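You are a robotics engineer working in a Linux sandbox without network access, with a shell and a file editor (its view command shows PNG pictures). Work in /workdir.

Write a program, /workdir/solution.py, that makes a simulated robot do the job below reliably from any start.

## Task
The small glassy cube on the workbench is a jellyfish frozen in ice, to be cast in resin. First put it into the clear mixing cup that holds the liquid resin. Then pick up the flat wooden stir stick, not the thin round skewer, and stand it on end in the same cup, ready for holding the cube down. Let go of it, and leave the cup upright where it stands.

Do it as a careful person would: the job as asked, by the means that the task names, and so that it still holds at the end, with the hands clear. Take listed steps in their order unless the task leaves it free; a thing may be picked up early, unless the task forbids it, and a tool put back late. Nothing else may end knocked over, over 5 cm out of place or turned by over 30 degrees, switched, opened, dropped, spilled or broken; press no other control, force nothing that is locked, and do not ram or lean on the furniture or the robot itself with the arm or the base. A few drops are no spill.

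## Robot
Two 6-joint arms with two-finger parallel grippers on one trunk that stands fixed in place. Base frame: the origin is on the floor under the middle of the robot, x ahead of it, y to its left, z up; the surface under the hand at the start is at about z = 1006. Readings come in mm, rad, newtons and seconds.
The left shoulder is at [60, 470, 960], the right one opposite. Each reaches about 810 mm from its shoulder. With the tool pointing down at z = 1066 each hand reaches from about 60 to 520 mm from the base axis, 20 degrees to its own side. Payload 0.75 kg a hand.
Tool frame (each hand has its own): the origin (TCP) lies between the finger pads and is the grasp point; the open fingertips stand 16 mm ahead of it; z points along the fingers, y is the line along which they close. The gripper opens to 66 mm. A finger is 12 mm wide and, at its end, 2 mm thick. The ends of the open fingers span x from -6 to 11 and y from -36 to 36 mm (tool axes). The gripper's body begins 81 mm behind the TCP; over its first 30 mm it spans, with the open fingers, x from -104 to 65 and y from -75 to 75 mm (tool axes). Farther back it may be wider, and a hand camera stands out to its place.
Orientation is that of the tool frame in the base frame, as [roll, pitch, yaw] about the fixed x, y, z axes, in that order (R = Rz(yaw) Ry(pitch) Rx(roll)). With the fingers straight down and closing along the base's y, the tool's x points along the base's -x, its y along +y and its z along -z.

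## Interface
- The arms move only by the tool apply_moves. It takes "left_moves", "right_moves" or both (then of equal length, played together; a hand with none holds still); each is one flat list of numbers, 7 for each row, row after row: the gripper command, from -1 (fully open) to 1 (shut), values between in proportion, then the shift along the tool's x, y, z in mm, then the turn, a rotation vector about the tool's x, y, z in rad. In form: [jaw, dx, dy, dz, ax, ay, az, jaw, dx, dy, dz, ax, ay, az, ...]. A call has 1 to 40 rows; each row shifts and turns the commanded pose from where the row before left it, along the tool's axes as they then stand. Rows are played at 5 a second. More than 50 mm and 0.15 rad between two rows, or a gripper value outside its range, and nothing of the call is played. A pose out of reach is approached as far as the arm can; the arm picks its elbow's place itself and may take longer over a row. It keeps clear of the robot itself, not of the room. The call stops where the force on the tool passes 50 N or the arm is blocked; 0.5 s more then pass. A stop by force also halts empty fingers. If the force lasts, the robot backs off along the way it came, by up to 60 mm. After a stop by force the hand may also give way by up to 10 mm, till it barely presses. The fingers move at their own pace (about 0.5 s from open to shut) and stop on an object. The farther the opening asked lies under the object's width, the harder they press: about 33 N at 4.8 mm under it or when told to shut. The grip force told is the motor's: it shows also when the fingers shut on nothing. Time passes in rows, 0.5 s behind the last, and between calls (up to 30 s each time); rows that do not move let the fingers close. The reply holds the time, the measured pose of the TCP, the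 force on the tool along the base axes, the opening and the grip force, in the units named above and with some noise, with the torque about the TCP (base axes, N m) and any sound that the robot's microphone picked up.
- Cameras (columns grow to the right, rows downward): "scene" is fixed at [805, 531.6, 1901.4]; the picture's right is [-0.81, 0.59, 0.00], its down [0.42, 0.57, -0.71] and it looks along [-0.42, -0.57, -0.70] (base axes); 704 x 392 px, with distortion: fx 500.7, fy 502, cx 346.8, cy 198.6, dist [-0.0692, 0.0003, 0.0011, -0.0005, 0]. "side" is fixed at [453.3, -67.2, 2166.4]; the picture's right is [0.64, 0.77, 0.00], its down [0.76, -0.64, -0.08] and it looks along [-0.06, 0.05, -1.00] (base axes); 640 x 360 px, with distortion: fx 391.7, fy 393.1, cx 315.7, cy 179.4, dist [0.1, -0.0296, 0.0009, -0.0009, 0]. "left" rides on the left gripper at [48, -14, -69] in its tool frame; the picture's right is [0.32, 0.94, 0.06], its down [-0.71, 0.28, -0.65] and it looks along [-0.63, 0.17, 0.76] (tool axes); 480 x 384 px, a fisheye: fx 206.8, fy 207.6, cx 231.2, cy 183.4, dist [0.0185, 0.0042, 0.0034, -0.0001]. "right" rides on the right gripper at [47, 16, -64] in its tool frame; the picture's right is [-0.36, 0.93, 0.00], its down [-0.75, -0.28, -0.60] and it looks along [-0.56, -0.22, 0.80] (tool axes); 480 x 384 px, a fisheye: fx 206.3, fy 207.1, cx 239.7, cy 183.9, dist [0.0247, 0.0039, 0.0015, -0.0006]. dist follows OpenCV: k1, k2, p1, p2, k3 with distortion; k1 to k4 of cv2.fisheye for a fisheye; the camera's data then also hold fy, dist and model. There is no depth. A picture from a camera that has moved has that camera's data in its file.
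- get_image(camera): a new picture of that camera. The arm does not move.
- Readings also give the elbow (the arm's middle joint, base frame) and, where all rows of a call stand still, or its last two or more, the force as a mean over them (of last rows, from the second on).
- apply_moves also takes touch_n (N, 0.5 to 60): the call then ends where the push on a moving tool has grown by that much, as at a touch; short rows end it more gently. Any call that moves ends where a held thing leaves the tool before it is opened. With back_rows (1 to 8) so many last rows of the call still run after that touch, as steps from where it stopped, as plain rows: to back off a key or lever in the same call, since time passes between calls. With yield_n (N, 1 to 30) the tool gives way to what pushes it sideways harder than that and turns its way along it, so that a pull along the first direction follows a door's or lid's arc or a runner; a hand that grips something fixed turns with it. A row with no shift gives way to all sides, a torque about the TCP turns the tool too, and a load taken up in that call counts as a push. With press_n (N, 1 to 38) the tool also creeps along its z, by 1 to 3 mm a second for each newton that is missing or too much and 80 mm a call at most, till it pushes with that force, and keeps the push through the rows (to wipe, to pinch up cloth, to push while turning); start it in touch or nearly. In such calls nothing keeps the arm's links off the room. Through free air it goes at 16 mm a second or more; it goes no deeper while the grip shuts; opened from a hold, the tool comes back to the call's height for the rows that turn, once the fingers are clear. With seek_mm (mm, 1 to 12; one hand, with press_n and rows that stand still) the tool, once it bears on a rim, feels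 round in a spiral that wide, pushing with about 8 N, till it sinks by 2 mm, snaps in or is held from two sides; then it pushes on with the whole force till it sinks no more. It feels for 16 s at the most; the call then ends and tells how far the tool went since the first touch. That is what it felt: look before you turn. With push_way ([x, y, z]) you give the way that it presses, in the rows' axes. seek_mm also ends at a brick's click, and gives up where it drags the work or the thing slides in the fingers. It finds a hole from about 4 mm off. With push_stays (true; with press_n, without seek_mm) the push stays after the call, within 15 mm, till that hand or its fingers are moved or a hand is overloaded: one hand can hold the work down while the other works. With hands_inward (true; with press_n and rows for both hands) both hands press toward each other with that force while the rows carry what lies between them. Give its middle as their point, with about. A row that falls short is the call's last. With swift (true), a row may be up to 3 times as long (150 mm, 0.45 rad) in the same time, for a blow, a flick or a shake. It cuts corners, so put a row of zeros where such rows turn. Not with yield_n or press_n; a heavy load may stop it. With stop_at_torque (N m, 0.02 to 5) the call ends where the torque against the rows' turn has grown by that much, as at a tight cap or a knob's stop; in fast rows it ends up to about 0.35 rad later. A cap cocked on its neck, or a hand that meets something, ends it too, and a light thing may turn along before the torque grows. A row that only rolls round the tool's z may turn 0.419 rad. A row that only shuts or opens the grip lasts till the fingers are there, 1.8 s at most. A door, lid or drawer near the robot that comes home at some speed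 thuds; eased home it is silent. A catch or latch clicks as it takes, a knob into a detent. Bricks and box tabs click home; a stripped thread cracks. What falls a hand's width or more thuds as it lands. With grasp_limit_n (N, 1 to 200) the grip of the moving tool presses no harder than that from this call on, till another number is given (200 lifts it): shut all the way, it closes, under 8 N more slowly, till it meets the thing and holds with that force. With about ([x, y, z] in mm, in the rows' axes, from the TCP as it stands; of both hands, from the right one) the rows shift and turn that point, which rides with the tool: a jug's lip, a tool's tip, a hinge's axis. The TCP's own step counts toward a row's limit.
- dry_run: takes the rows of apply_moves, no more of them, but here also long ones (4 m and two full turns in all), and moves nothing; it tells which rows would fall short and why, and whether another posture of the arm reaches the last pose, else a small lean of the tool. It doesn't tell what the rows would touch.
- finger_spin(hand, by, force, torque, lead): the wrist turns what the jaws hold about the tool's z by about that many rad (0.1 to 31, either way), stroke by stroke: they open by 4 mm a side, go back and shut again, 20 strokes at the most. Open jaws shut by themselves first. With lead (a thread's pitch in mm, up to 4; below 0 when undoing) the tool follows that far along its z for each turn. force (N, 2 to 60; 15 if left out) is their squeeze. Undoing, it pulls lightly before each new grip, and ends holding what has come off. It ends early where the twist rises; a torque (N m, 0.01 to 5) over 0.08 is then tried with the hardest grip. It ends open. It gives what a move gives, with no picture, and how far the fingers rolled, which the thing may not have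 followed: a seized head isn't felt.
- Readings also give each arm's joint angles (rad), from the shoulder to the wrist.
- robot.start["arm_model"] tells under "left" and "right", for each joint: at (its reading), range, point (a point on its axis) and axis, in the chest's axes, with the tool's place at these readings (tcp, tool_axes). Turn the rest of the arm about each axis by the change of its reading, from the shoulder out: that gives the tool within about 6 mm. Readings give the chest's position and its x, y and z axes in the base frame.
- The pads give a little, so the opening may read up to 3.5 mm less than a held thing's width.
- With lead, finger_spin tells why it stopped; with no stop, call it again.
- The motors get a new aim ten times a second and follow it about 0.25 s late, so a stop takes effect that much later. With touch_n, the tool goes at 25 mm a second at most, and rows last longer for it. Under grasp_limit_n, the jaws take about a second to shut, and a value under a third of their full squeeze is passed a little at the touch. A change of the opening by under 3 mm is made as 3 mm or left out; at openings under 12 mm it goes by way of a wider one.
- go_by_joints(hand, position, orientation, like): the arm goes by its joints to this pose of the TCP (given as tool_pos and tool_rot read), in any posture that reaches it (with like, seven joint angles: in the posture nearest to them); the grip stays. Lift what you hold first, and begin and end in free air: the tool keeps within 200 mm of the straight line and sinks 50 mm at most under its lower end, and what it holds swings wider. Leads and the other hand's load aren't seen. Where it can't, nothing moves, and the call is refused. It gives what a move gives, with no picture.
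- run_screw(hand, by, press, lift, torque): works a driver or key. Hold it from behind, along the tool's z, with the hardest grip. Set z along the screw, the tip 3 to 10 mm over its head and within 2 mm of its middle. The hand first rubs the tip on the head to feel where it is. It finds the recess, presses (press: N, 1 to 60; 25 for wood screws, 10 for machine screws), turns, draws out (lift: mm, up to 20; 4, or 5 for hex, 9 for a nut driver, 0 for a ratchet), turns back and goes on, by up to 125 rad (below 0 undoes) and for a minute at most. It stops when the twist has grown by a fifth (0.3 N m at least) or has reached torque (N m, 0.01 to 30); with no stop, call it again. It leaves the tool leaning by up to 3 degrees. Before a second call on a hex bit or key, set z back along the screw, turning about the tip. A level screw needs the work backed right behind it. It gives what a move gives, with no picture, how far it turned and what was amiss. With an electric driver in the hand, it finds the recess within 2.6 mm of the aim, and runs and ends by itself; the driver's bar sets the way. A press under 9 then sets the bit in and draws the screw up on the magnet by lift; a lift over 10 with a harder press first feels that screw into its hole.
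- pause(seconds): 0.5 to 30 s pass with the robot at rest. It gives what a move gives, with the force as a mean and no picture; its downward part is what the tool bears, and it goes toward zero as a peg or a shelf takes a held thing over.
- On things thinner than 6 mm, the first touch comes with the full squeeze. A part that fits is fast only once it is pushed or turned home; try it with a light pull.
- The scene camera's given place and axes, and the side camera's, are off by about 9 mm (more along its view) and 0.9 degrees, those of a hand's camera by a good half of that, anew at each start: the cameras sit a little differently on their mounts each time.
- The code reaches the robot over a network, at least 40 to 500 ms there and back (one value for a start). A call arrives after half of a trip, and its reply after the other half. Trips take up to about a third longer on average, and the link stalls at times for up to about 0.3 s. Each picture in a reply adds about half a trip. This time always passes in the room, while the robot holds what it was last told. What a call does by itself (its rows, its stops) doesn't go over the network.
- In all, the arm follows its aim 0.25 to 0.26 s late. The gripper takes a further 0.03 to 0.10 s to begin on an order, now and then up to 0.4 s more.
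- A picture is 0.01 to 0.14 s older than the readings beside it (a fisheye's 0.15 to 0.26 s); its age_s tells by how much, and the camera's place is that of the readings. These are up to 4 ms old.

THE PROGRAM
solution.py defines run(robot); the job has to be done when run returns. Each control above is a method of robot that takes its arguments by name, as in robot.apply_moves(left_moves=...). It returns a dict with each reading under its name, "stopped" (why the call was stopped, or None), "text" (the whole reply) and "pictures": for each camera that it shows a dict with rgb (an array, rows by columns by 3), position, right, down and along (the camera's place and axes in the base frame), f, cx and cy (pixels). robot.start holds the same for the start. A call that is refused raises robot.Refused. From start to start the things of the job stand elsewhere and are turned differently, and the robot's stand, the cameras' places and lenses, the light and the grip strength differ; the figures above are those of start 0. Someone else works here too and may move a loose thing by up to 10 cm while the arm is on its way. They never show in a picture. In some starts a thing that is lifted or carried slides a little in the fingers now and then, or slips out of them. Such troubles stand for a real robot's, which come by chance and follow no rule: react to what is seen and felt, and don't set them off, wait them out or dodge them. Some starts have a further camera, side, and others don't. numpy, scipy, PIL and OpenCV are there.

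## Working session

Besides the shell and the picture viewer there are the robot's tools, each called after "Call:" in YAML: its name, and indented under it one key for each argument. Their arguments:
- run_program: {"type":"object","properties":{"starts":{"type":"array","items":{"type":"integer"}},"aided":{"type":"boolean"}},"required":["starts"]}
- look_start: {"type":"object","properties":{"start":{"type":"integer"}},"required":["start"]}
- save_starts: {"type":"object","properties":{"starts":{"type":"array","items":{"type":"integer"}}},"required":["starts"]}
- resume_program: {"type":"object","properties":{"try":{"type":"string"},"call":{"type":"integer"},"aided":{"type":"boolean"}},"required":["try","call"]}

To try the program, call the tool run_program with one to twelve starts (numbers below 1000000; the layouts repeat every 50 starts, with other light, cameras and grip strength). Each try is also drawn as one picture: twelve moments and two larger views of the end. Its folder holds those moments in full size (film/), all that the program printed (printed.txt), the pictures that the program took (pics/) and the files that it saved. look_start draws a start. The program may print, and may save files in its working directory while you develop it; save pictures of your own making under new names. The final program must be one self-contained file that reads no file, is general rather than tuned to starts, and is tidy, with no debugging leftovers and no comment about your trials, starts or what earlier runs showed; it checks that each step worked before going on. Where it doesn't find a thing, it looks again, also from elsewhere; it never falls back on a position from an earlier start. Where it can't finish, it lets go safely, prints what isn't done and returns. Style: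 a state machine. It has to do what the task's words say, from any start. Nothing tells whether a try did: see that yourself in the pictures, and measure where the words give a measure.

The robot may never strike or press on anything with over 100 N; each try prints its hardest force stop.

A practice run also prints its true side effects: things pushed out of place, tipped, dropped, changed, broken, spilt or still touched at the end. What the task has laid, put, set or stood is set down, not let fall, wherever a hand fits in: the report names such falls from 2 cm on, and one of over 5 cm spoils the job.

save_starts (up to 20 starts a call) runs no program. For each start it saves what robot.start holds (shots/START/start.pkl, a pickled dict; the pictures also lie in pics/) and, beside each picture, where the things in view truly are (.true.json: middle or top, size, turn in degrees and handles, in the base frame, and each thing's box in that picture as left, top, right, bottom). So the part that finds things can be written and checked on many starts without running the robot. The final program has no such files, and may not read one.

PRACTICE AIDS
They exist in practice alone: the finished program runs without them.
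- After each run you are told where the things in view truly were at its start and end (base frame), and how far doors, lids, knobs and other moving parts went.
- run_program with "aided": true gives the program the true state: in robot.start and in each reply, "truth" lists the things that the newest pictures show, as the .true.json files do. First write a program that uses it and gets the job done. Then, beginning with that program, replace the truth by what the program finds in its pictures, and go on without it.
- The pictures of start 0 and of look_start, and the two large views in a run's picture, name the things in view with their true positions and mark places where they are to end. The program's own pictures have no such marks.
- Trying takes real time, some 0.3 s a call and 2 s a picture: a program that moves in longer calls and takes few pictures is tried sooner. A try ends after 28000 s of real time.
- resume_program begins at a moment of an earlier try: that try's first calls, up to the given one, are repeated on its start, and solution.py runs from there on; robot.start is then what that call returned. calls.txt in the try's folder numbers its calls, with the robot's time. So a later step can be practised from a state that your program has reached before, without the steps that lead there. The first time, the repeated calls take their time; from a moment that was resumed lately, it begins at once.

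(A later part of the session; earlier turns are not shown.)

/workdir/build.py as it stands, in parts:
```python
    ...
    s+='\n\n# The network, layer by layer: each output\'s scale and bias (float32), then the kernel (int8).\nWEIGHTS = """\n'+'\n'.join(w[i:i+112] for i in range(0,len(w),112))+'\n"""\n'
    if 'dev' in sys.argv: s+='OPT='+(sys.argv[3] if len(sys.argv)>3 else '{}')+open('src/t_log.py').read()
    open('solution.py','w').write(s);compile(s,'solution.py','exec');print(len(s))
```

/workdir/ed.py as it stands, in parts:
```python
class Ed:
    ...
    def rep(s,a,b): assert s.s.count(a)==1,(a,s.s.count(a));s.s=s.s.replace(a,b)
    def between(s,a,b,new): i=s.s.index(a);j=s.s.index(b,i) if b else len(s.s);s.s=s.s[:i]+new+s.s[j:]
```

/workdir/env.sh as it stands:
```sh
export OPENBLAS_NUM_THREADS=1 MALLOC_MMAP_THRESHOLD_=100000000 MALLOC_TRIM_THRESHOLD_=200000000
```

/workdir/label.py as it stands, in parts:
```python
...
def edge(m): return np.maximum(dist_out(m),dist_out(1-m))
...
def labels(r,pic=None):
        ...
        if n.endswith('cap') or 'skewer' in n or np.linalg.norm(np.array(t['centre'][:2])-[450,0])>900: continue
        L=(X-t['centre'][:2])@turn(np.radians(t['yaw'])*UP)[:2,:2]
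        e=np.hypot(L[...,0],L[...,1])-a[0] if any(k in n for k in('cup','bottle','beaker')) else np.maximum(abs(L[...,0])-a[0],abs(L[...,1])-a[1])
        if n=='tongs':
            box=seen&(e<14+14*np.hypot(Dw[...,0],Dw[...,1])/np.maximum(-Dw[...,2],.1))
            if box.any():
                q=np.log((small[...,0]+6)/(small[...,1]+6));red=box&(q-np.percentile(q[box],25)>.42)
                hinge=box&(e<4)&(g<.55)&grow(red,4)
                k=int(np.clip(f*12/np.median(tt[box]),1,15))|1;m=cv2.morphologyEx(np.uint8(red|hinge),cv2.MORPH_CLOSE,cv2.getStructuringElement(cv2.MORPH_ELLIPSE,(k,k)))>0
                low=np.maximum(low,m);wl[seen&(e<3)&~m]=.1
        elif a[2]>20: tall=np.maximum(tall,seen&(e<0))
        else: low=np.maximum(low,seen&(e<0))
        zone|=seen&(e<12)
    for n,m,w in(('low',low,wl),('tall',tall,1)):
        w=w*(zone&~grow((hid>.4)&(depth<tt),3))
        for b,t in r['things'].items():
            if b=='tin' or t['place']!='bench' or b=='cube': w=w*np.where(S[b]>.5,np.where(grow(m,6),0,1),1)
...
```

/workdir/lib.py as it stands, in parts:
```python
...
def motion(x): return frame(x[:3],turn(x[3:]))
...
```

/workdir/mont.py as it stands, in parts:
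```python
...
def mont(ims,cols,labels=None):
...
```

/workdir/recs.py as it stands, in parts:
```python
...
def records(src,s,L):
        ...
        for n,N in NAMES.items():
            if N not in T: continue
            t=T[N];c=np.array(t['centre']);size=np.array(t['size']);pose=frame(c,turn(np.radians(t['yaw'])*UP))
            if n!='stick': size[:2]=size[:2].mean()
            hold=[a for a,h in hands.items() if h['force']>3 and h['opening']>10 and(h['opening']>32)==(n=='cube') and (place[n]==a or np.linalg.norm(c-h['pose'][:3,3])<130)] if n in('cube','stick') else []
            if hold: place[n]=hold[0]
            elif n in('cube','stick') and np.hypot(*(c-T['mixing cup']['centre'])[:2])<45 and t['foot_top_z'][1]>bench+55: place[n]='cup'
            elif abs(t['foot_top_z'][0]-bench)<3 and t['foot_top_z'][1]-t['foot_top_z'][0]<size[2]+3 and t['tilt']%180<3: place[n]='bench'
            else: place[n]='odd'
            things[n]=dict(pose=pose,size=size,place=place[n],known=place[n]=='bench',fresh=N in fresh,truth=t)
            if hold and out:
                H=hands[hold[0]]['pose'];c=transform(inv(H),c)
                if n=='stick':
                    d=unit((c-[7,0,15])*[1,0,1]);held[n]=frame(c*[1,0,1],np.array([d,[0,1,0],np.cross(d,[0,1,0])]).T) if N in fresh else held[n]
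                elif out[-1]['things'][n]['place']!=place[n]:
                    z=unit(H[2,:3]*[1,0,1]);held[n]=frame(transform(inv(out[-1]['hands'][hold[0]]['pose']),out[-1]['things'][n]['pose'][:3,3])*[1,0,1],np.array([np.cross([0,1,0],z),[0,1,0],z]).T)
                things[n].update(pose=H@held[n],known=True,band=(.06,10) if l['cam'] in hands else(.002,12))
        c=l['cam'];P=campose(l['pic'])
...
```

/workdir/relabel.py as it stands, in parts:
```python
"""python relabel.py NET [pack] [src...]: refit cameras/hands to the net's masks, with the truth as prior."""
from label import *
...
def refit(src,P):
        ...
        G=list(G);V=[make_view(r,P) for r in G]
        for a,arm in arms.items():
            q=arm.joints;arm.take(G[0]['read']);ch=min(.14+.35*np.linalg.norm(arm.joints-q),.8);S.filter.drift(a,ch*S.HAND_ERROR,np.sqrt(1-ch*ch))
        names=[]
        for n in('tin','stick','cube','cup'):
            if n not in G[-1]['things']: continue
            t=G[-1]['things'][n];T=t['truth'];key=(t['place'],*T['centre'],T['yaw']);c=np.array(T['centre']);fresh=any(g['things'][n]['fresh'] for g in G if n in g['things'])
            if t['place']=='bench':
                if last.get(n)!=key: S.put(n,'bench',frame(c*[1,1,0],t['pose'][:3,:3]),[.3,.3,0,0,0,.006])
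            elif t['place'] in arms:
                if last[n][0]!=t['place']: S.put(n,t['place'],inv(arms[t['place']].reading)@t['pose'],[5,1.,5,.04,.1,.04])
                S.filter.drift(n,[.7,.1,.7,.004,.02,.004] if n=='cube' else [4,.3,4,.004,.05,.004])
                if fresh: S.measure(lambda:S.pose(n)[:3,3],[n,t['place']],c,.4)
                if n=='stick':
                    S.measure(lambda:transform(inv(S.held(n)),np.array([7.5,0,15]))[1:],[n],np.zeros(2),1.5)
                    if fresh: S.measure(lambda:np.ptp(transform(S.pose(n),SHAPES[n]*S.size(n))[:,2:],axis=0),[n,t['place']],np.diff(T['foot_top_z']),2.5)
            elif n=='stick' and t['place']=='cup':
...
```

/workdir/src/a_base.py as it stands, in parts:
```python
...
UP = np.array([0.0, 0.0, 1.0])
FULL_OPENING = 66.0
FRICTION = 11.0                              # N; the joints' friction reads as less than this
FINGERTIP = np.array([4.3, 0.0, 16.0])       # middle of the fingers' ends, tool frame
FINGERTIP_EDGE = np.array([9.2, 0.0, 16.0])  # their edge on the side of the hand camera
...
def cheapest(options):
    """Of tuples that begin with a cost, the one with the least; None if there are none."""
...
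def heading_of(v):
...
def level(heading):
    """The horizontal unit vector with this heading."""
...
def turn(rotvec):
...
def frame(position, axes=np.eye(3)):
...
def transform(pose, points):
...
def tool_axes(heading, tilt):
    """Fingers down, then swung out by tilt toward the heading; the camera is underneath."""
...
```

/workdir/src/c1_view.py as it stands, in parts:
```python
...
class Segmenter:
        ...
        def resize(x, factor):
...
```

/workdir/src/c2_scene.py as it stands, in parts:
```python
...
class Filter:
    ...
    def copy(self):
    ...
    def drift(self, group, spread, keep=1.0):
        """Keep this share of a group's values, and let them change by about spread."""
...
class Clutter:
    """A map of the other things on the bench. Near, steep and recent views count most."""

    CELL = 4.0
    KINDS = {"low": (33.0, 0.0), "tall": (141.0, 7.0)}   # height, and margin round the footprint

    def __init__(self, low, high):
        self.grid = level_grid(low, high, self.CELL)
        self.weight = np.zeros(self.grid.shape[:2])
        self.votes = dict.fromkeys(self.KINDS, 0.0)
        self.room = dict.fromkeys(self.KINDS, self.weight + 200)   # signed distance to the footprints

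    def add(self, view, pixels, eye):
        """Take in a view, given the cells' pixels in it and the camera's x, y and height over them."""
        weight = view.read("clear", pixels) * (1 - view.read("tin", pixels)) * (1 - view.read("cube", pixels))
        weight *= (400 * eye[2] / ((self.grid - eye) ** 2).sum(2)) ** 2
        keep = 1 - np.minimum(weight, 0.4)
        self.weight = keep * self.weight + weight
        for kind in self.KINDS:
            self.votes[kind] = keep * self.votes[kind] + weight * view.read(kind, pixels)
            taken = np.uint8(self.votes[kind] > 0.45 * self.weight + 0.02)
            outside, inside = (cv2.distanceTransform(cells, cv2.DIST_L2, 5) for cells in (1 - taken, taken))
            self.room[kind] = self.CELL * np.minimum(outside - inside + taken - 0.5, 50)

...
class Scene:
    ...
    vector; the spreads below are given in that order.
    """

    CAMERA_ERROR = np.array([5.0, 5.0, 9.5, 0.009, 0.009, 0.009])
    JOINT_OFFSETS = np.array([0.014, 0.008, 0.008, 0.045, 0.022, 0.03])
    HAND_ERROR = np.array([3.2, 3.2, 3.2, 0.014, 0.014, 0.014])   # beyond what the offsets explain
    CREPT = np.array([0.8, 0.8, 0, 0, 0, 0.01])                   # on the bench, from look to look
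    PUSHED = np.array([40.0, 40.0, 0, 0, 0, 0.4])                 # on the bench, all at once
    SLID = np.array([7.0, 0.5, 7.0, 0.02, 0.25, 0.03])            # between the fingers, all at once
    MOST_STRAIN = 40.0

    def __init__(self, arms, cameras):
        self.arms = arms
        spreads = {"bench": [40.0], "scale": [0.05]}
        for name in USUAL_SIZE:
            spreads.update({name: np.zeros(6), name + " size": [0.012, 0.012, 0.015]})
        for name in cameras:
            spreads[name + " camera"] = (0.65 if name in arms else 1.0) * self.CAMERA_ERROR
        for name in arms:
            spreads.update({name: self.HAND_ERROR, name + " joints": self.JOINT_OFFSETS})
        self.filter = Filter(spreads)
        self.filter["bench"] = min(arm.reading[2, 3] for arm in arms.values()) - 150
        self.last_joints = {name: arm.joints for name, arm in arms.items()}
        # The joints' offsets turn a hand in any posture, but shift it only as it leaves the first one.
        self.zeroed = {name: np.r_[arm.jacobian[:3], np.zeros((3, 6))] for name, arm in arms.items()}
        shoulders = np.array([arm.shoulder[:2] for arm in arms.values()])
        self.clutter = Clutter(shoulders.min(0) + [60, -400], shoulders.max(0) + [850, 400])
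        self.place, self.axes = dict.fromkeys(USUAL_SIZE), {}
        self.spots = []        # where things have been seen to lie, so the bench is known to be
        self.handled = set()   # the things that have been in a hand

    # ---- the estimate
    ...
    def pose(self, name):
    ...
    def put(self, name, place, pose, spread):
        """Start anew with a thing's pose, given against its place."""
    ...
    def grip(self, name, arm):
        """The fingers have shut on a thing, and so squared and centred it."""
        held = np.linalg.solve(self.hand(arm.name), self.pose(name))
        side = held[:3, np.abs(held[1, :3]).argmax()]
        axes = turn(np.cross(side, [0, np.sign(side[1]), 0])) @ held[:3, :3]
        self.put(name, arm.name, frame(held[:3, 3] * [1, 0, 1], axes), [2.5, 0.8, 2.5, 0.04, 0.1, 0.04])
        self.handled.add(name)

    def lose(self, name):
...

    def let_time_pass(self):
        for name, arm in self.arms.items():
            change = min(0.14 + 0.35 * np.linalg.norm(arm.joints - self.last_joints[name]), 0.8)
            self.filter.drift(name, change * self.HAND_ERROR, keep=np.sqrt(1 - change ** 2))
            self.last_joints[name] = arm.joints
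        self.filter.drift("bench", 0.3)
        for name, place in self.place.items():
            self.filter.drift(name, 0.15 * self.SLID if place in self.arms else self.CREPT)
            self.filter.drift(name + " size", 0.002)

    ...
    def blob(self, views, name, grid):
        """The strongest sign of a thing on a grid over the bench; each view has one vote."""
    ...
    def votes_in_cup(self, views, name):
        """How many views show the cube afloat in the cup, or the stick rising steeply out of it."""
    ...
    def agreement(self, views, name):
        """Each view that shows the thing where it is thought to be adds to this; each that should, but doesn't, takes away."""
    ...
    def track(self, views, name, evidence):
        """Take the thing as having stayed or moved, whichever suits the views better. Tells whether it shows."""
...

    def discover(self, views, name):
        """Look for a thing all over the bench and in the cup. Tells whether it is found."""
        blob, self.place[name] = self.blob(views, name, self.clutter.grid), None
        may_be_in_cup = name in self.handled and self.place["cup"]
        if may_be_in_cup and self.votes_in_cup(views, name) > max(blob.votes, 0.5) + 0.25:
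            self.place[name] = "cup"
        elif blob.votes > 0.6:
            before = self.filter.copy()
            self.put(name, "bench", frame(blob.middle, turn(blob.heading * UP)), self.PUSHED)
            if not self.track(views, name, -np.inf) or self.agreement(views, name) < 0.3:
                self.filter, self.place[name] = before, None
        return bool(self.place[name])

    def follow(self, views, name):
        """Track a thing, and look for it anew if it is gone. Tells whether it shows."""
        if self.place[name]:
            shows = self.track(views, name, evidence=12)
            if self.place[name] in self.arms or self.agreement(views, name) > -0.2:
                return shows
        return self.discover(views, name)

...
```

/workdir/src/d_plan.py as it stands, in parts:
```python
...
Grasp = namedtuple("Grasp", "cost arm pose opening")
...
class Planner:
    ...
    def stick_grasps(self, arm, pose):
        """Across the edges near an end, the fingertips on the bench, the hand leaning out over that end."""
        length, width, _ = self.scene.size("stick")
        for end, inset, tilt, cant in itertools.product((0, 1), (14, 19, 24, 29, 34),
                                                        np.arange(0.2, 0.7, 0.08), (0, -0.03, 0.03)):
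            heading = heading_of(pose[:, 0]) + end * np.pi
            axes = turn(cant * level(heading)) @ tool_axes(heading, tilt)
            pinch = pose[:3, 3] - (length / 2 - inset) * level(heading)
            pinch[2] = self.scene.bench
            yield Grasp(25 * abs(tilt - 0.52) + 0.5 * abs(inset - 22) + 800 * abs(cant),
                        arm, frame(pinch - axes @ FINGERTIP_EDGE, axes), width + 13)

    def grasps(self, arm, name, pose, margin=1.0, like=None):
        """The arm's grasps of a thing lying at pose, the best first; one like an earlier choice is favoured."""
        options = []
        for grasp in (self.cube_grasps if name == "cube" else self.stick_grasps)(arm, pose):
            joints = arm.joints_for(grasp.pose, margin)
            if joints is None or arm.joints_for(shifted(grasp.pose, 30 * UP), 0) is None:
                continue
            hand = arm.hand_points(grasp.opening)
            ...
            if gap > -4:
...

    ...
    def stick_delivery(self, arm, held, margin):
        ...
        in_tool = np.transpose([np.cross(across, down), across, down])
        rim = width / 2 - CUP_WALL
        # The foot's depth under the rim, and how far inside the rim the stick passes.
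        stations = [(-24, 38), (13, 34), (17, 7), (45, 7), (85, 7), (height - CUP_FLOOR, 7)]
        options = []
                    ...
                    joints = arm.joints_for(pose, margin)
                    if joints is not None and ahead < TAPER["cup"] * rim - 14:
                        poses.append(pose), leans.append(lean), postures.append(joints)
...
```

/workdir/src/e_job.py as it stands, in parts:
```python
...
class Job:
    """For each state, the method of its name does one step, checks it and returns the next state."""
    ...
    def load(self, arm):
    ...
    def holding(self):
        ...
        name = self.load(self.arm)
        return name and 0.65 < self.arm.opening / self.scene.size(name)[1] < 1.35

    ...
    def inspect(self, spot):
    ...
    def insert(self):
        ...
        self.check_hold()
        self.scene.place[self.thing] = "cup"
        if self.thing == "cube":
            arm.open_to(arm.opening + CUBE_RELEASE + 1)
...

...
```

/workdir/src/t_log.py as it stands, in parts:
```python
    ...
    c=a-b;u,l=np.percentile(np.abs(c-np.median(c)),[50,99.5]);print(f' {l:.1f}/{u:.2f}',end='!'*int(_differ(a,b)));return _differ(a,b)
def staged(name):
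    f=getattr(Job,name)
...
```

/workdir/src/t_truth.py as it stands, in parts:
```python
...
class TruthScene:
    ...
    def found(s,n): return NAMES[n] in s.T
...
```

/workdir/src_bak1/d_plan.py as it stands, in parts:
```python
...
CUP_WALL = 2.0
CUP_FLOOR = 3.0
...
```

View /workdir/v/a.png

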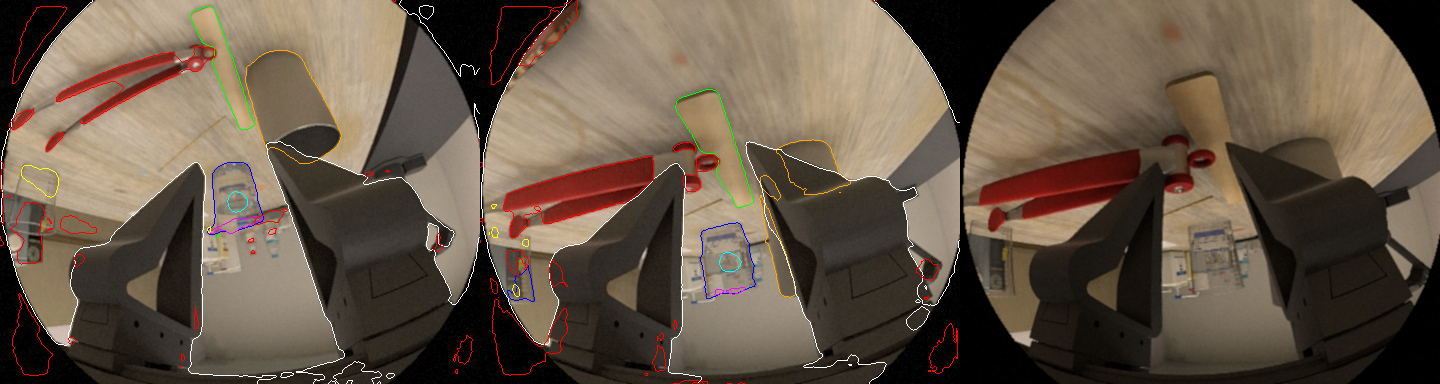

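```bash
cd /workdir && . ./env.sh && cat > vroom.py <<'E'
"""python vroom.py RUN i,j,k -> clutter maps of a dev log"""
from lib import *
from mont import mont
L=pickle.load(open(sys.argv[1]+'/log.pkl','rb'));sh=np.array([[60,470],[60,-470]])+np.array(L[0]['read']['chest position'][:2]);C=Clutter(sh.min(0)+[60,-400],sh.max(0)+[850,400]);g=C.grid;ims=[];I=list(map(int,sys.argv[2].split(',')))
for i in I:
    e=L[i]['est'];im=np.full(g.shape,255,'u1')
    for k,c in(('low',(0,0,255)),('tall',(0,200,200))): im[np.unpackbits(e['room'][k])[:g[...,0].size].reshape(g.shape[:2])>0]=c
    im=cv2.resize(im,None,fx=3,fy=3,interpolation=0);px=lambda p:np.int32(((p[...,:2]-g[0,0,:2])/4+.5)*3)[...,::-1]
    for n,T in e['pose'].items(): cv2.polylines(im,[cv2.convexHull(px(transform(T,SHAPES[n]*e['size'][n])))],True,(0,120,0))
    for a,T in e['hand'].items(): cv2.circle(im,tuple(map(int,px(T[:3,3]))),3,(255,0,0))
    c=px(e['pose'].get('stick',e['pose']['cup'])[:3,3]);x=max(c[0]-270,0);ims.append(im[80:460,x:x+470])
cv2.imwrite('v/a.png',mont(ims,3,[f"{i} {L[i]['tag']}" for i in I]))
E
python vroom.py runs/031_start4408 27,28,29,30,37,38; sed -n '/GRIP failed/,$p' runs/031_start4408/out.txt | sed -n '9,26p' | cut -c1-170
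```

```text
APPROACH 98 t 155.3 cpu 15.0
    look 102 35 cup:+8 stick:+8 tin:+9
    grasp ('right', 26, 'tilt', 34, array([ 475.7, -301.6,  879.6]), 'changed', 0.5, 'tip', array([ -91.9,    2.6, -132.5]), 'skew', -0.4)
    look 105 36 cup:+8 stick:+8 tin:+9
    grasp ('right', 46, 'tilt', 34, array([ 475.7, -301.4,  879.7]), 'changed', 0.4, 'tip', array([-46.7,   0.3, -67.4]), 'skew', 0.2)
    look 108 37 cup:+8 stick:+8 tin:+.
    grasp ('right', 39, 'tilt', 34, array([ 477.6, -286.6,  879.6]), 'changed', 15.0, 'tip', array([ -7.3,  -0.7, -36.4]), 'skew', -0.2)
GRIP 108 t 173.5 cpu 16.7
    touched [0.7 0.4 0.6] 3.8
    look 124 38 cup:+8 stick:+9 tin:+.
    grasp ('right', 35, 'tilt', 34, array([ 477.6, -286.9,  879.4]), 'changed', 0.4, 'tip', array([-1. , -0.9, -0.4]), 'skew', -0.9)
    shut 21.4 3.5
LIFT 129 t 204.1 cpu 17.2
    sidestep [-5.   0.6  0. ] [-0.   0.  -4.6] gap -0.4 3.1
    sidestep [ 9.8 -2.   0. ] [ 0.  -0.  -6.8] gap -0.2 16.1
    look 147 42 cup:+9991 stick:+8749 held[-51.5  -0.4  55.2] pitch -34 tin:+4889
    delivery (14, [65, 62, 62, 62, 62, 62], 'off', 592)
CARRY 147 t 224.4 cpu 18.3
```

View /workdir/v/a.png

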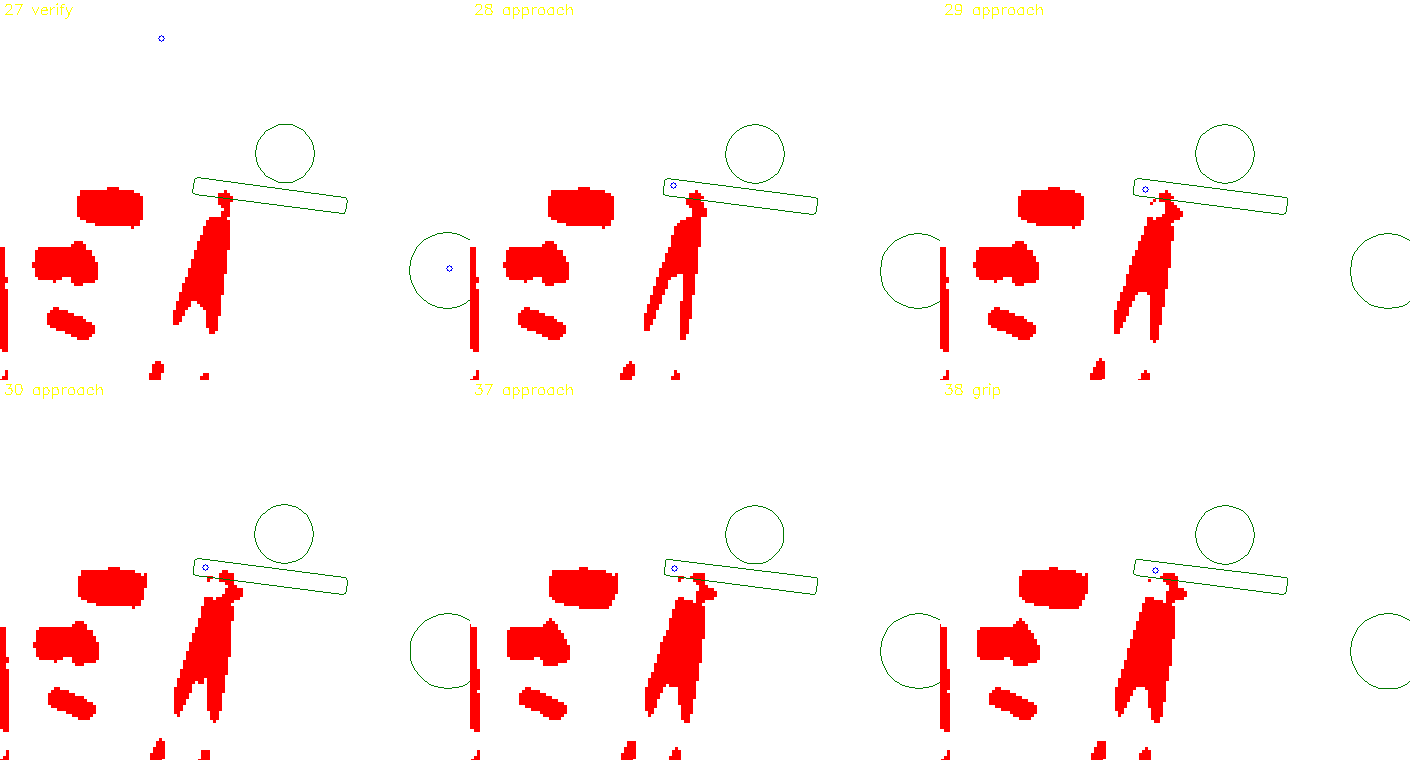

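```bash
cd /workdir && . ./env.sh && grep -v "grasp (\|look \|in cup" runs/030_start265/out.txt | tail -42 | cut -c1-190; python - <<'E'
import json
for t in json.load(open('shots/5/pics/000_scene.true.json'))['things'][:4]: print(t['name'],t.get('centre'),t.get('yaw'))
E
```

```text
SURVEY 144 t 193.8 cpu 14.8
WITHDRAW 144 t 193.8 cpu 14.8
CHOOSE 150 t 202.9 cpu 15.3
APPROACH 150 t 202.9 cpu 15.4
GRIP 170 t 225.9 cpu 17.4
GRIP failed: the right hand does not feel the bench where it should be
RECOVER 170 t 225.9 cpu 17.4
SURVEY 171 t 228.7 cpu 17.4
WITHDRAW 171 t 228.7 cpu 17.4
CHOOSE 177 t 237.5 cpu 17.9
APPROACH 177 t 237.5 cpu 18.0
APPROACH failed: the stick or the cup is no longer where it was
RECOVER 197 t 260.6 cpu 20.0
SURVEY 198 t 263.3 cpu 20.0
WITHDRAW 198 t 263.3 cpu 20.0
CHOOSE 204 t 273.1 cpu 20.5
APPROACH 204 t 273.1 cpu 20.7
APPROACH failed: the stick or the cup is no longer where it was
RECOVER 224 t 296.4 cpu 22.6
SURVEY 225 t 299.0 cpu 22.7
WITHDRAW 225 t 299.0 cpu 22.7
CHOOSE 231 t 308.6 cpu 23.2
APPROACH 231 t 308.6 cpu 23.4
APPROACH failed: the stick or the cup is no longer where it was
RECOVER 251 t 331.9 cpu 25.4
SURVEY 252 t 334.6 cpu 25.4
WITHDRAW 252 t 334.6 cpu 25.4
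CHOOSE 258 t 344.2 cpu 26.0
APPROACH 258 t 344.2 cpu 26.2
GRIP 278 t 367.6 cpu 28.3
GRIP failed: the right hand does not feel the bench where it should be
RECOVER 278 t 367.6 cpu 28.3
SURVEY 279 t 370.4 cpu 28.3
WITHDRAW 279 t 370.4 cpu 28.3
CHOOSE 285 t 379.3 cpu 28.8
APPROACH 285 t 379.3 cpu 29.0
GRIP 305 t 402.6 cpu 31.1
GRIP failed: the right hand does not feel the bench where it should be
RECOVER 309 t 409.7 cpu 31.1
WITHDRAW 310 t 410.9 cpu 31.1
Done: put the cube into the cup
Not done: stand the stir stick in the cup
jellyfish ice cube [410.0, 192.0, 929.0] 47.0
mixing cup [550.0, 116.0, 971.0] 47.0
stir stick [496.0, -158.0, 912.0] -178.0
kitchen scale tare button [607.0, 431.0, 929.0] None
```

```bash
cd /workdir && . ./env.sh && tail -8 runs/030_start265/calls.txt; ls runs/030_start265/film; python - <<'E'
import cv2
im=cv2.imread('runs/030_start265/film.png');print(im.shape);h=im.shape[0];im=im[int(h*.55):];cv2.imwrite('v/a.png',cv2.resize(im,None,fx=1300/im.shape[1],fy=1300/im.shape[1],interpolation=cv2.INTER_AREA))
E
```

```text
305 403.5 s get_image
306 406.1 s apply_moves
307 407.8 s apply_moves
308 408.8 s apply_moves
309 409.7 s apply_moves
310 410.9 s pause
311 414.0 s apply_moves
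312 418.6 s apply_moves
00_0s.png
01_32s.png
02_63s.png
03_79s.png
04_118s.png
05_157s.png
06_203s.png
07_253s.png
08_309s.png
09_344s.png
10_380s.png
11_419s.png
(1000, 1280, 3)
```

View /workdir/v/a.png

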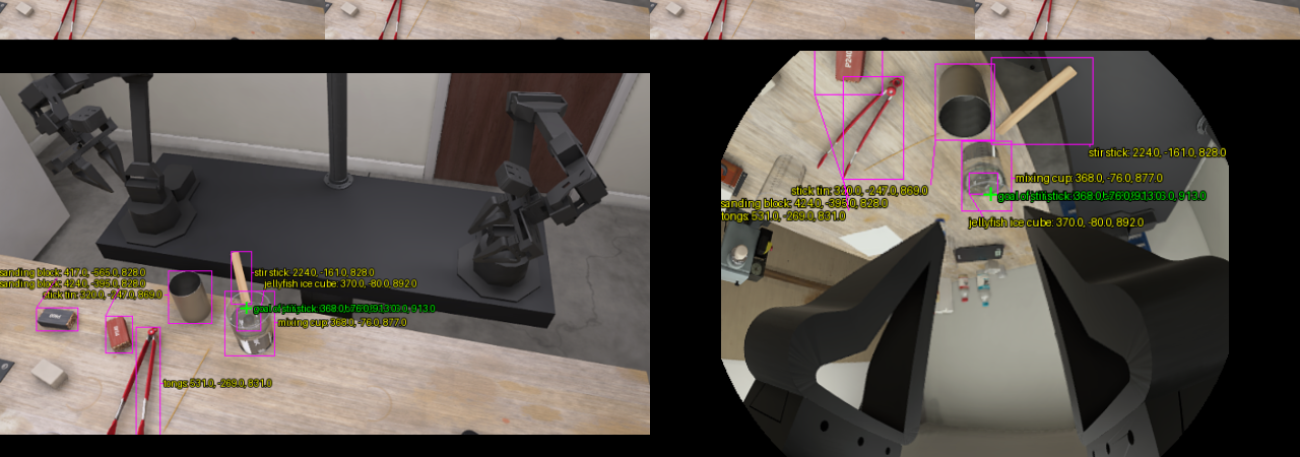

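```bash
cd /workdir && . ./env.sh && python - <<'E'
from lib import *
o=[]
for f in sorted(glob.glob('fits/runs_02[4-9]*')+glob.glob('fits/runs_030*')):
    R=pickle.load(open(f,'rb'));T={n:t['truth'] for n,t in R[-1]['things'].items()};s,c,k=T['stick'],T['cup'],T['cube']
    if R[-1]['things']['stick']['place']!='cup': continue
    o.append(f"{f[-7:-4]}: lean {abs(90-s['tilt'])} foot {s['foot_top_z'][0]-c['foot_top_z'][0]:.0f} r {np.hypot(*np.subtract(s['centre'],c['centre'])[:2]):.0f} dz/L {np.degrees(np.arccos(min(1,np.diff(s['foot_top_z'])[0]/s['size'][0]))):.0f}")
for i in range(0,len(o),4): print(' | '.join(o[i:i+4]))
E
```

```text
201: lean 25 foot 4 r 26 dz/L 24 | 202: lean 26 foot 7 r 27 dz/L 25 | 223: lean 22 foot 4 r 31 dz/L 20 | 230: lean 24 foot 7 r 31 dz/L 23
231: lean 24 foot 7 r 31 dz/L 23 | 232: lean 22 foot 6 r 32 dz/L 20 | 234: lean 22 foot 5 r 32 dz/L 21 | 237: lean 23 foot 6 r 31 dz/L 23
238: lean 26 foot 7 r 25 dz/L 25 | 239: lean 25 foot 8 r 28 dz/L 24 | 258: lean 22 foot 7 r 32 dz/L 21 | 285: lean 26 foot 6 r 26 dz/L 25
203: lean 23 foot 5 r 31 dz/L 21 | 204: lean 22 foot 5 r 32 dz/L 21 | 205: lean 25 foot 4 r 27 dz/L 23 | 206: lean 23 foot 5 r 32 dz/L 21
207: lean 23 foot 6 r 31 dz/L 21 | 209: lean 23 foot 7 r 32 dz/L 22 | 210: lean 23 foot 6 r 32 dz/L 21 | 212: lean 26 foot 5 r 26 dz/L 24
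213: lean 15 foot 4 r 36 dz/L 14 | 214: lean 22 foot 6 r 31 dz/L 21 | 215: lean 25 foot 4 r 27 dz/L 23 | 273: lean 23 foot 6 r 30 dz/L 23
204: lean 22 foot 5 r 32 dz/L 20 | 210: lean 23 foot 8 r 33 dz/L 22 | 212: lean 26 foot 6 r 26 dz/L 25 | 216: lean 22 foot 5 r 32 dz/L 20
217: lean 25 foot 5 r 26 dz/L 24 | 218: lean 26 foot 6 r 26 dz/L 25 | 219: lean 25 foot 7 r 27 dz/L 24 | 220: lean 26 foot 8 r 27 dz/L 25
221: lean 22 foot 7 r 32 dz/L 22 | 222: lean 22 foot 6 r 31 dz/L 21 | 224: lean 22 foot 7 r 33 dz/L 20 | 225: lean 25 foot 4 r 26 dz/L 23
226: lean 25 foot 7 r 28 dz/L 24 | 227: lean 25 foot 4 r 26 dz/L 24 | 229: lean 25 foot 7 r 28 dz/L 24 | 250: lean 22 foot 5 r 31 dz/L 21
253: lean 16 foot 4 r 35 dz/L 15 | 254: lean 23 foot 6 r 31 dz/L 22 | 260: lean 22 foot 6 r 30 dz/L 22 | 263: lean 22 foot 5 r 31 dz/L 22
270: lean 26 foot 7 r 27 dz/L 25 | 274: lean 36 foot 17 r 21 dz/L 35 | 275: lean 25 foot 6 r 27 dz/L 24 | 278: lean 23 foot 5 r 30 dz/L 21
```

```bash
cd /workdir && grep -l "fixedcams" *.py; cat fitstart.py | head -40; cat ed.py; ls shots | wc -l; du -sh shots
```

```text
fitstart.py
recs.py
from geo import *
import os,collections
USE=('stick tin','mixing cup','stir stick','jellyfish ice cube','sanding block','spare mixing cup','bamboo skewer','blue dye bottle cap')
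def pts(t):
    if 'bottle' in t['name']: return boxpts(dict(t,name='stick tin'))
    return boxpts(t)
out={};R=collections.defaultdict(list);N=collections.Counter();D=collections.defaultdict(list)
for s in sorted(map(int,os.listdir('shots'))):
    st=pickle.load(open(f'shots/{s}/start.pkl','rb'))
    for c,p in st['pictures'].items():
        cam=Cam(p);T=json.load(open(f'shots/{s}/pics/000_{c}.true.json'))['things']
        for t in T: N[t['name']]+=1
        T=[t for t in T if t['name'] in USE and 'box' in t and t['box'][0]>0 and t['box'][1]>0 and t['box'][2]<cam.w-1 and t['box'][3]<cam.h-1]
        if len(T)<2 or cam.fish: continue
        P=[pts(t) for t in T];B=np.array([t['box'] for t in T],float)-.45
        def d(x):
            U=[cam.proj(q,cam.p+x[:3],rv(x[3:])@cam.R) for q in P]
            return np.array([np.r_[u.min(0),u.max(0)] for u in U])-B
        def f(x):
            e=d(x);return np.r_[((e[:,:2]+e[:,2:])/2/.35).ravel(),x[:3]/7,x[3:]/.01]
        r=least_squares(f,np.zeros(6),loss='soft_l1',x_scale=[7]*3+[.01]*3)
        out[s,c]=r.x;D[c].append(np.r_[r.x[:3]@cam.R,np.degrees(r.x[3:]@cam.R)])
        for t,e in zip(T,d(r.x)): R[t['name']].append(e)
np.set_printoptions(precision=2,suppress=True)
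for k,v in R.items(): v=np.array(v);print(k,len(v),np.median(v,0),1.48*np.median(abs(v-np.median(v,0)),0),(abs(v).max(1)>4).mean())
for k,v in D.items(): print(k,len(v),np.mean(v,0),np.std(v,0))
print(N);pickle.dump(out,open('fixedcams.pkl','wb'))
class Ed:
    def __init__(s,p): s.p=p;s.s=open(p).read()
    def __enter__(s): return s
    def __exit__(s,t,*a):
        if t is None: open(s.p,'w').write(s.s)
    def rep(s,a,b): assert s.s.count(a)==1,(a,s.s.count(a));s.s=s.s.replace(a,b)
    def between(s,a,b,new): i=s.s.index(a);j=s.s.index(b,i) if b else len(s.s);s.s=s.s[:i]+new+s.s[j:]
100
376M	shots
```

Call:
save_starts:
  starts: [300,301,302,303,304,305,306,307,308,309,310,311,312,313,314,315,316,317,318,319]

```text
shots/300: start.pkl, pics/000_scene.true.json, pics/000_right.true.json, pics/000_left.true.json, pics/000_side.true.json
shots/301: start.pkl, pics/000_scene.true.json, pics/000_right.true.json, pics/000_left.true.json, pics/000_side.true.json
shots/302: start.pkl, pics/000_scene.true.json, pics/000_right.true.json, pics/000_left.true.json, pics/000_side.true.json
shots/303: start.pkl, pics/000_scene.true.json, pics/000_right.true.json, pics/000_left.true.json, pics/000_side.true.json
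shots/304: start.pkl, pics/000_scene.true.json, pics/000_right.true.json, pics/000_left.true.json, pics/000_side.true.json
shots/305: start.pkl, pics/000_scene.true.json, pics/000_right.true.json, pics/000_left.true.json, pics/000_side.true.json
shots/306: start.pkl, pics/000_scene.true.json, pics/000_right.true.json, pics/000_left.true.json, pics/000_side.true.json
shots/307: start.pkl, pics/000_scene.true.json, pics/000_right.true.json, pics/000_left.true.json, pics/000_side.true.json
shots/308: start.pkl, pics/000_scene.true.json, pics/000_right.true.json, pics/000_left.true.json, pics/000_side.true.json
shots/309: start.pkl, pics/000_scene.true.json, pics/000_right.true.json, pics/000_left.true.json, pics/000_side.true.json
shots/310: start.pkl, pics/000_scene.true.json, pics/000_right.true.json, pics/000_left.true.json, pics/000_side.true.json
shots/311: start.pkl, pics/000_scene.true.json, pics/000_right.true.json, pics/000_left.true.json, pics/000_side.true.json
shots/312: start.pkl, pics/000_scene.true.json, pics/000_right.true.json, pics/000_left.true.json, pics/000_side.true.json
shots/313: start.pkl, pics/000_scene.true.json, pics/000_right.true.json, pics/000_left.true.json, pics/000_side.true.json
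shots/314: start.pkl, pics/000_scene.true.json, pics/000_right.true.json, pics/000_left.true.json, pics/000_side.true.json
shots/315: start.pkl, pics/000_scene.true.json, pics/000_right.true.json, pics/000_left.true.json, pics/000_side.true.json
shots/316: start.pkl, pics/000_scene.true.json, pics/000_right.true.json, pics/000_left.true.json, pics/000_side.true.json
shots/317: start.pkl, pics/000_scene.true.json, pics/000_right.true.json, pics/000_left.true.json, pics/000_side.true.json
shots/318: start.pkl, pics/000_scene.true.json, pics/000_right.true.json, pics/000_left.true.json, pics/000_side.true.json
shots/319: start.pkl, pics/000_scene.true.json, pics/000_right.true.json, pics/000_left.true.json, pics/000_side.true.json
```

```bash
cd /workdir && . ./env.sh && rm -rf src_bak3 && cp -r src src_bak3 && python - <<'E'
from ed import Ed
with Ed('src/c2_scene.py') as e:
    e.rep('''    KINDS = {"low": (33.0, 0.0), "tall": (141.0, 7.0)}   # height, and margin round the footprint
''','''    KINDS = {"low": (33.0, 0.0), "tall": (141.0, 7.0)}   # height, and margin round the footprint
    NOOK = cv2.getStructuringElement(cv2.MORPH_ELLIPSE, (7, 7))   # smaller gaps count as taken
''')
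    e.rep('''            outside, inside = (cv2''','''            taken = cv2.morphologyEx(taken, cv2.MORPH_CLOSE, self.NOOK)
            outside, inside = (cv2''')
    e.rep('''    SLID = np''','''    PROPPED = np.array([0, 0, 6.0, 0.06, 0.06, 0])                # after a fall, by what it lies on
    SLID = np''')
    e.rep('''        self.spots = []        # where things have been seen to lie, so the bench is known to be
        self.handled = set()   # the things that have been in a hand
''','''        self.spots = []   # where things have been seen to lie, so the bench is known to be
        self.released, self.fallen = set(), set()
''')
    e.between('''        self.handled.add(name)
''','''    def let_time_pass''','''
    def release(self, name):
        """The fingers let go of a thing inside the cup."""
        self.place[name] = "cup"
        self.released.add(name)

    def lose(self, name):
        """A thing has left the fingers by itself; the cube may now lie on any face."""
        self.place[name] = None
        self.fallen.add(name)
        if name == "cube":
            self.filter.drift("cube size", 0.1)

''')
    e.between('''    def discover(''','''    def follow(''','''    def fit_on_bench(self, views, name, blob):
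        """Take the thing to lie at the blob, if its shape fits there. A fallen stick may stand on its edge."""
        before, size, fallen = self.filter, self.size(name), name == "stick" and name in self.fallen
        options = [(-0.3, before)]
        for extent in (size, size[[0, 2, 1]]) if fallen else (size,):
            self.filter = before.copy()
            self.filter[name + " size"] += np.log(extent / size)
            self.put(name, "bench", frame(blob.middle, turn(blob.heading * UP)),
                     self.PUSHED + fallen * self.PROPPED)
            if self.track(views, name, -np.inf):
                options.append((-self.agreement(views, name), self.filter))
        _, self.filter = cheapest(options)
        if self.filter is before:
            self.place[name] = None

    def discover(self, views, name):
        """Look for a thing all over the bench and in the cup. Tells whether it is found."""
        blob, self.place[name] = self.blob(views, name, self.clutter.grid), None
        needed = max(blob.votes + 0.25, 0.75 if name in self.released else 1.5)
        if self.place["cup"] and name not in TAPER and self.votes_in_cup(views, name) > needed:
            self.place[name] = "cup"
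        elif blob.votes > 0.6:
            self.fit_on_bench(views, name, blob)
        return bool(self.place[name])

''')
with Ed('src/e_job.py') as e:
    e.rep('''        self.scene.place[self.thing] = "cup"
''','''        self.scene.release(self.thing)
''')
    e.rep('''0.65 < self.arm.opening / self.scene.size(name)[1] < 1.35''','''0.65 < (self.arm.opening + PAD_GIVE) / self.scene.size(name)[1] < 1.5''')
with Ed('src/a_base.py') as e:
    e.rep('''FRICTION = 11.0 ''','''PAD_GIVE = 1.3                               # by how much less than its width a held thing reads
FRICTION = 11.0 ''')
with Ed('src/d_plan.py') as e:
    e.between('''        for end, inset, tilt, cant in''','''    def grasps(''','''        for end, inset, tilt, cant in itertools.product((1, -1), (10, 14, 19, 24, 29, 34),
                                                        np.arange(0.2, 0.7, 0.08), (0, -0.03, 0.03)):
            heading = heading_of(end * pose[:, 0])
            axes = turn(cant * level(heading)) @ tool_axes(heading, tilt)
            pinch = pose[:3, 3] - (length / 2 - inset) * end * pose[:3, 0]
            height = pinch[2] - self.scene.bench
            cost = 25 * abs(tilt - 0.52) + 0.06 * (inset - 22) ** 2 + 800 * abs(cant) + height
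            yield Grasp(cost, arm, frame(pinch - height * UP - axes @ FINGERTIP_EDGE, axes), width + 13)

''')
    e.rep('''        rim = width / 2 - CUP_WALL
''','''        rim = width / 2 - CUP_WALL - self.scene.size("stick")[2] / 2
''')
    e.rep('''[(-24, 38), (13, 34), (17, 7), (45, 7), (85, 7), (height - CUP_FLOOR, 7)]''','''[(-24, rim - 9), (13, rim - 13), (17, 5), (45, 5), (85, 5), (height - CUP_FLOOR, 5)]''')
    e.rep('''ahead < TAPER["cup"] * rim - 14''','''ahead < TAPER["cup"] * rim - 12.5''')
with Ed('src/t_log.py') as e:
    e.rep('''def staged(name):''','''_survey=Job.survey
def survey(j):
    r=_survey(j)
    if OPT.get('tour') and not j.plans and j.scene.place['cup']:
        g=np.random.default_rng()
        for n in g.permutation(['cup','cup','stick','cube'])[:OPT['tour']]:
            if j.scene.place[n]: j.inspect(j.scene.pose(n)[:3,3]+g.normal(0,[50,70,30]))
        r=_survey(j)
    return r
Job.survey=survey
def staged(name):''')
with Ed('label.py') as e:
    e.rep("np.clip(f*12/np.median(tt[box]),1,15)","np.clip(f*14/np.median(tt[box]),1,41)")
with Ed('recs.py') as e:
    e.rep('''            else: place[n]='odd'
''','''            elif n=='stick' and abs(t['foot_top_z'][0]-bench)<3 and t['tilt']==90 and t['foot_top_z'][1]-t['foot_top_z'][0]<size[1]+2: place[n]='bench';pose=pose@motion(np.array([0,0,0,np.pi/2,0,0]))
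            else: place[n]='odd'
''')
with Ed('relabel.py') as e:
    e.rep("frame(c*[1,1,0],t['pose'][:3,:3])","frame(c*[1,1,0]+(abs(t['pose'][2,:3])@S.size(n)-S.size(n)[2])/2*UP,t['pose'][:3,:3])")
E
grep -h "shut " runs/03[01]*/out.txt | awk '$2<30{printf "%s ", $2}'; python build.py nets/r2.pkl dev "dict(tour=3,drop=[('stick','lift',4),('stick','lift',7),('stick','lift',9),('stick','carry',0),('cube','lift',4),('cube','carry',0)])"
```

```text
21.8 21.8 21.4 21.4 22.0 22.0 22.0 22.0 21.8 21.9 20.3 19.5 22.1 19.8 21.6 21.8 21.9 19.3 19.6 21.4 20.0 22.1 21.3 21.8 21.8 21.9 19.2 341562
```

Call:
save_starts:
  starts: [320,321,322,323,324,325,326,327,328,329,330,331,332,333,334,335,336,337,338,339]

```text
shots/320: start.pkl, pics/000_scene.true.json, pics/000_right.true.json, pics/000_left.true.json, pics/000_side.true.json
shots/321: start.pkl, pics/000_scene.true.json, pics/000_right.true.json, pics/000_left.true.json, pics/000_side.true.json
shots/322: start.pkl, pics/000_scene.true.json, pics/000_right.true.json, pics/000_left.true.json, pics/000_side.true.json
shots/323: start.pkl, pics/000_scene.true.json, pics/000_right.true.json, pics/000_left.true.json, pics/000_side.true.json
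shots/324: start.pkl, pics/000_scene.true.json, pics/000_right.true.json, pics/000_left.true.json, pics/000_side.true.json
shots/325: start.pkl, pics/000_scene.true.json, pics/000_right.true.json, pics/000_left.true.json, pics/000_side.true.json
shots/326: start.pkl, pics/000_scene.true.json, pics/000_right.true.json, pics/000_left.true.json, pics/000_side.true.json
shots/327: start.pkl, pics/000_scene.true.json, pics/000_right.true.json, pics/000_left.true.json, pics/000_side.true.json
shots/328: start.pkl, pics/000_scene.true.json, pics/000_right.true.json, pics/000_left.true.json, pics/000_side.true.json
shots/329: start.pkl, pics/000_scene.true.json, pics/000_right.true.json, pics/000_left.true.json, pics/000_side.true.json
shots/330: start.pkl, pics/000_scene.true.json, pics/000_right.true.json, pics/000_left.true.json, pics/000_side.true.json
shots/331: start.pkl, pics/000_scene.true.json, pics/000_right.true.json, pics/000_left.true.json, pics/000_side.true.json
shots/332: start.pkl, pics/000_scene.true.json, pics/000_right.true.json, pics/000_left.true.json, pics/000_side.true.json
shots/333: start.pkl, pics/000_scene.true.json, pics/000_right.true.json, pics/000_left.true.json, pics/000_side.true.json
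shots/334: start.pkl, pics/000_scene.true.json, pics/000_right.true.json, pics/000_left.true.json, pics/000_side.true.json
shots/335: start.pkl, pics/000_scene.true.json, pics/000_right.true.json, pics/000_left.true.json, pics/000_side.true.json
shots/336: start.pkl, pics/000_scene.true.json, pics/000_right.true.json, pics/000_left.true.json, pics/000_side.true.json
shots/337: start.pkl, pics/000_scene.true.json, pics/000_right.true.json, pics/000_left.true.json, pics/000_side.true.json
shots/338: start.pkl, pics/000_scene.true.json, pics/000_right.true.json, pics/000_left.true.json, pics/000_side.true.json
shots/339: start.pkl, pics/000_scene.true.json, pics/000_right.true.json, pics/000_left.true.json, pics/000_side.true.json
```

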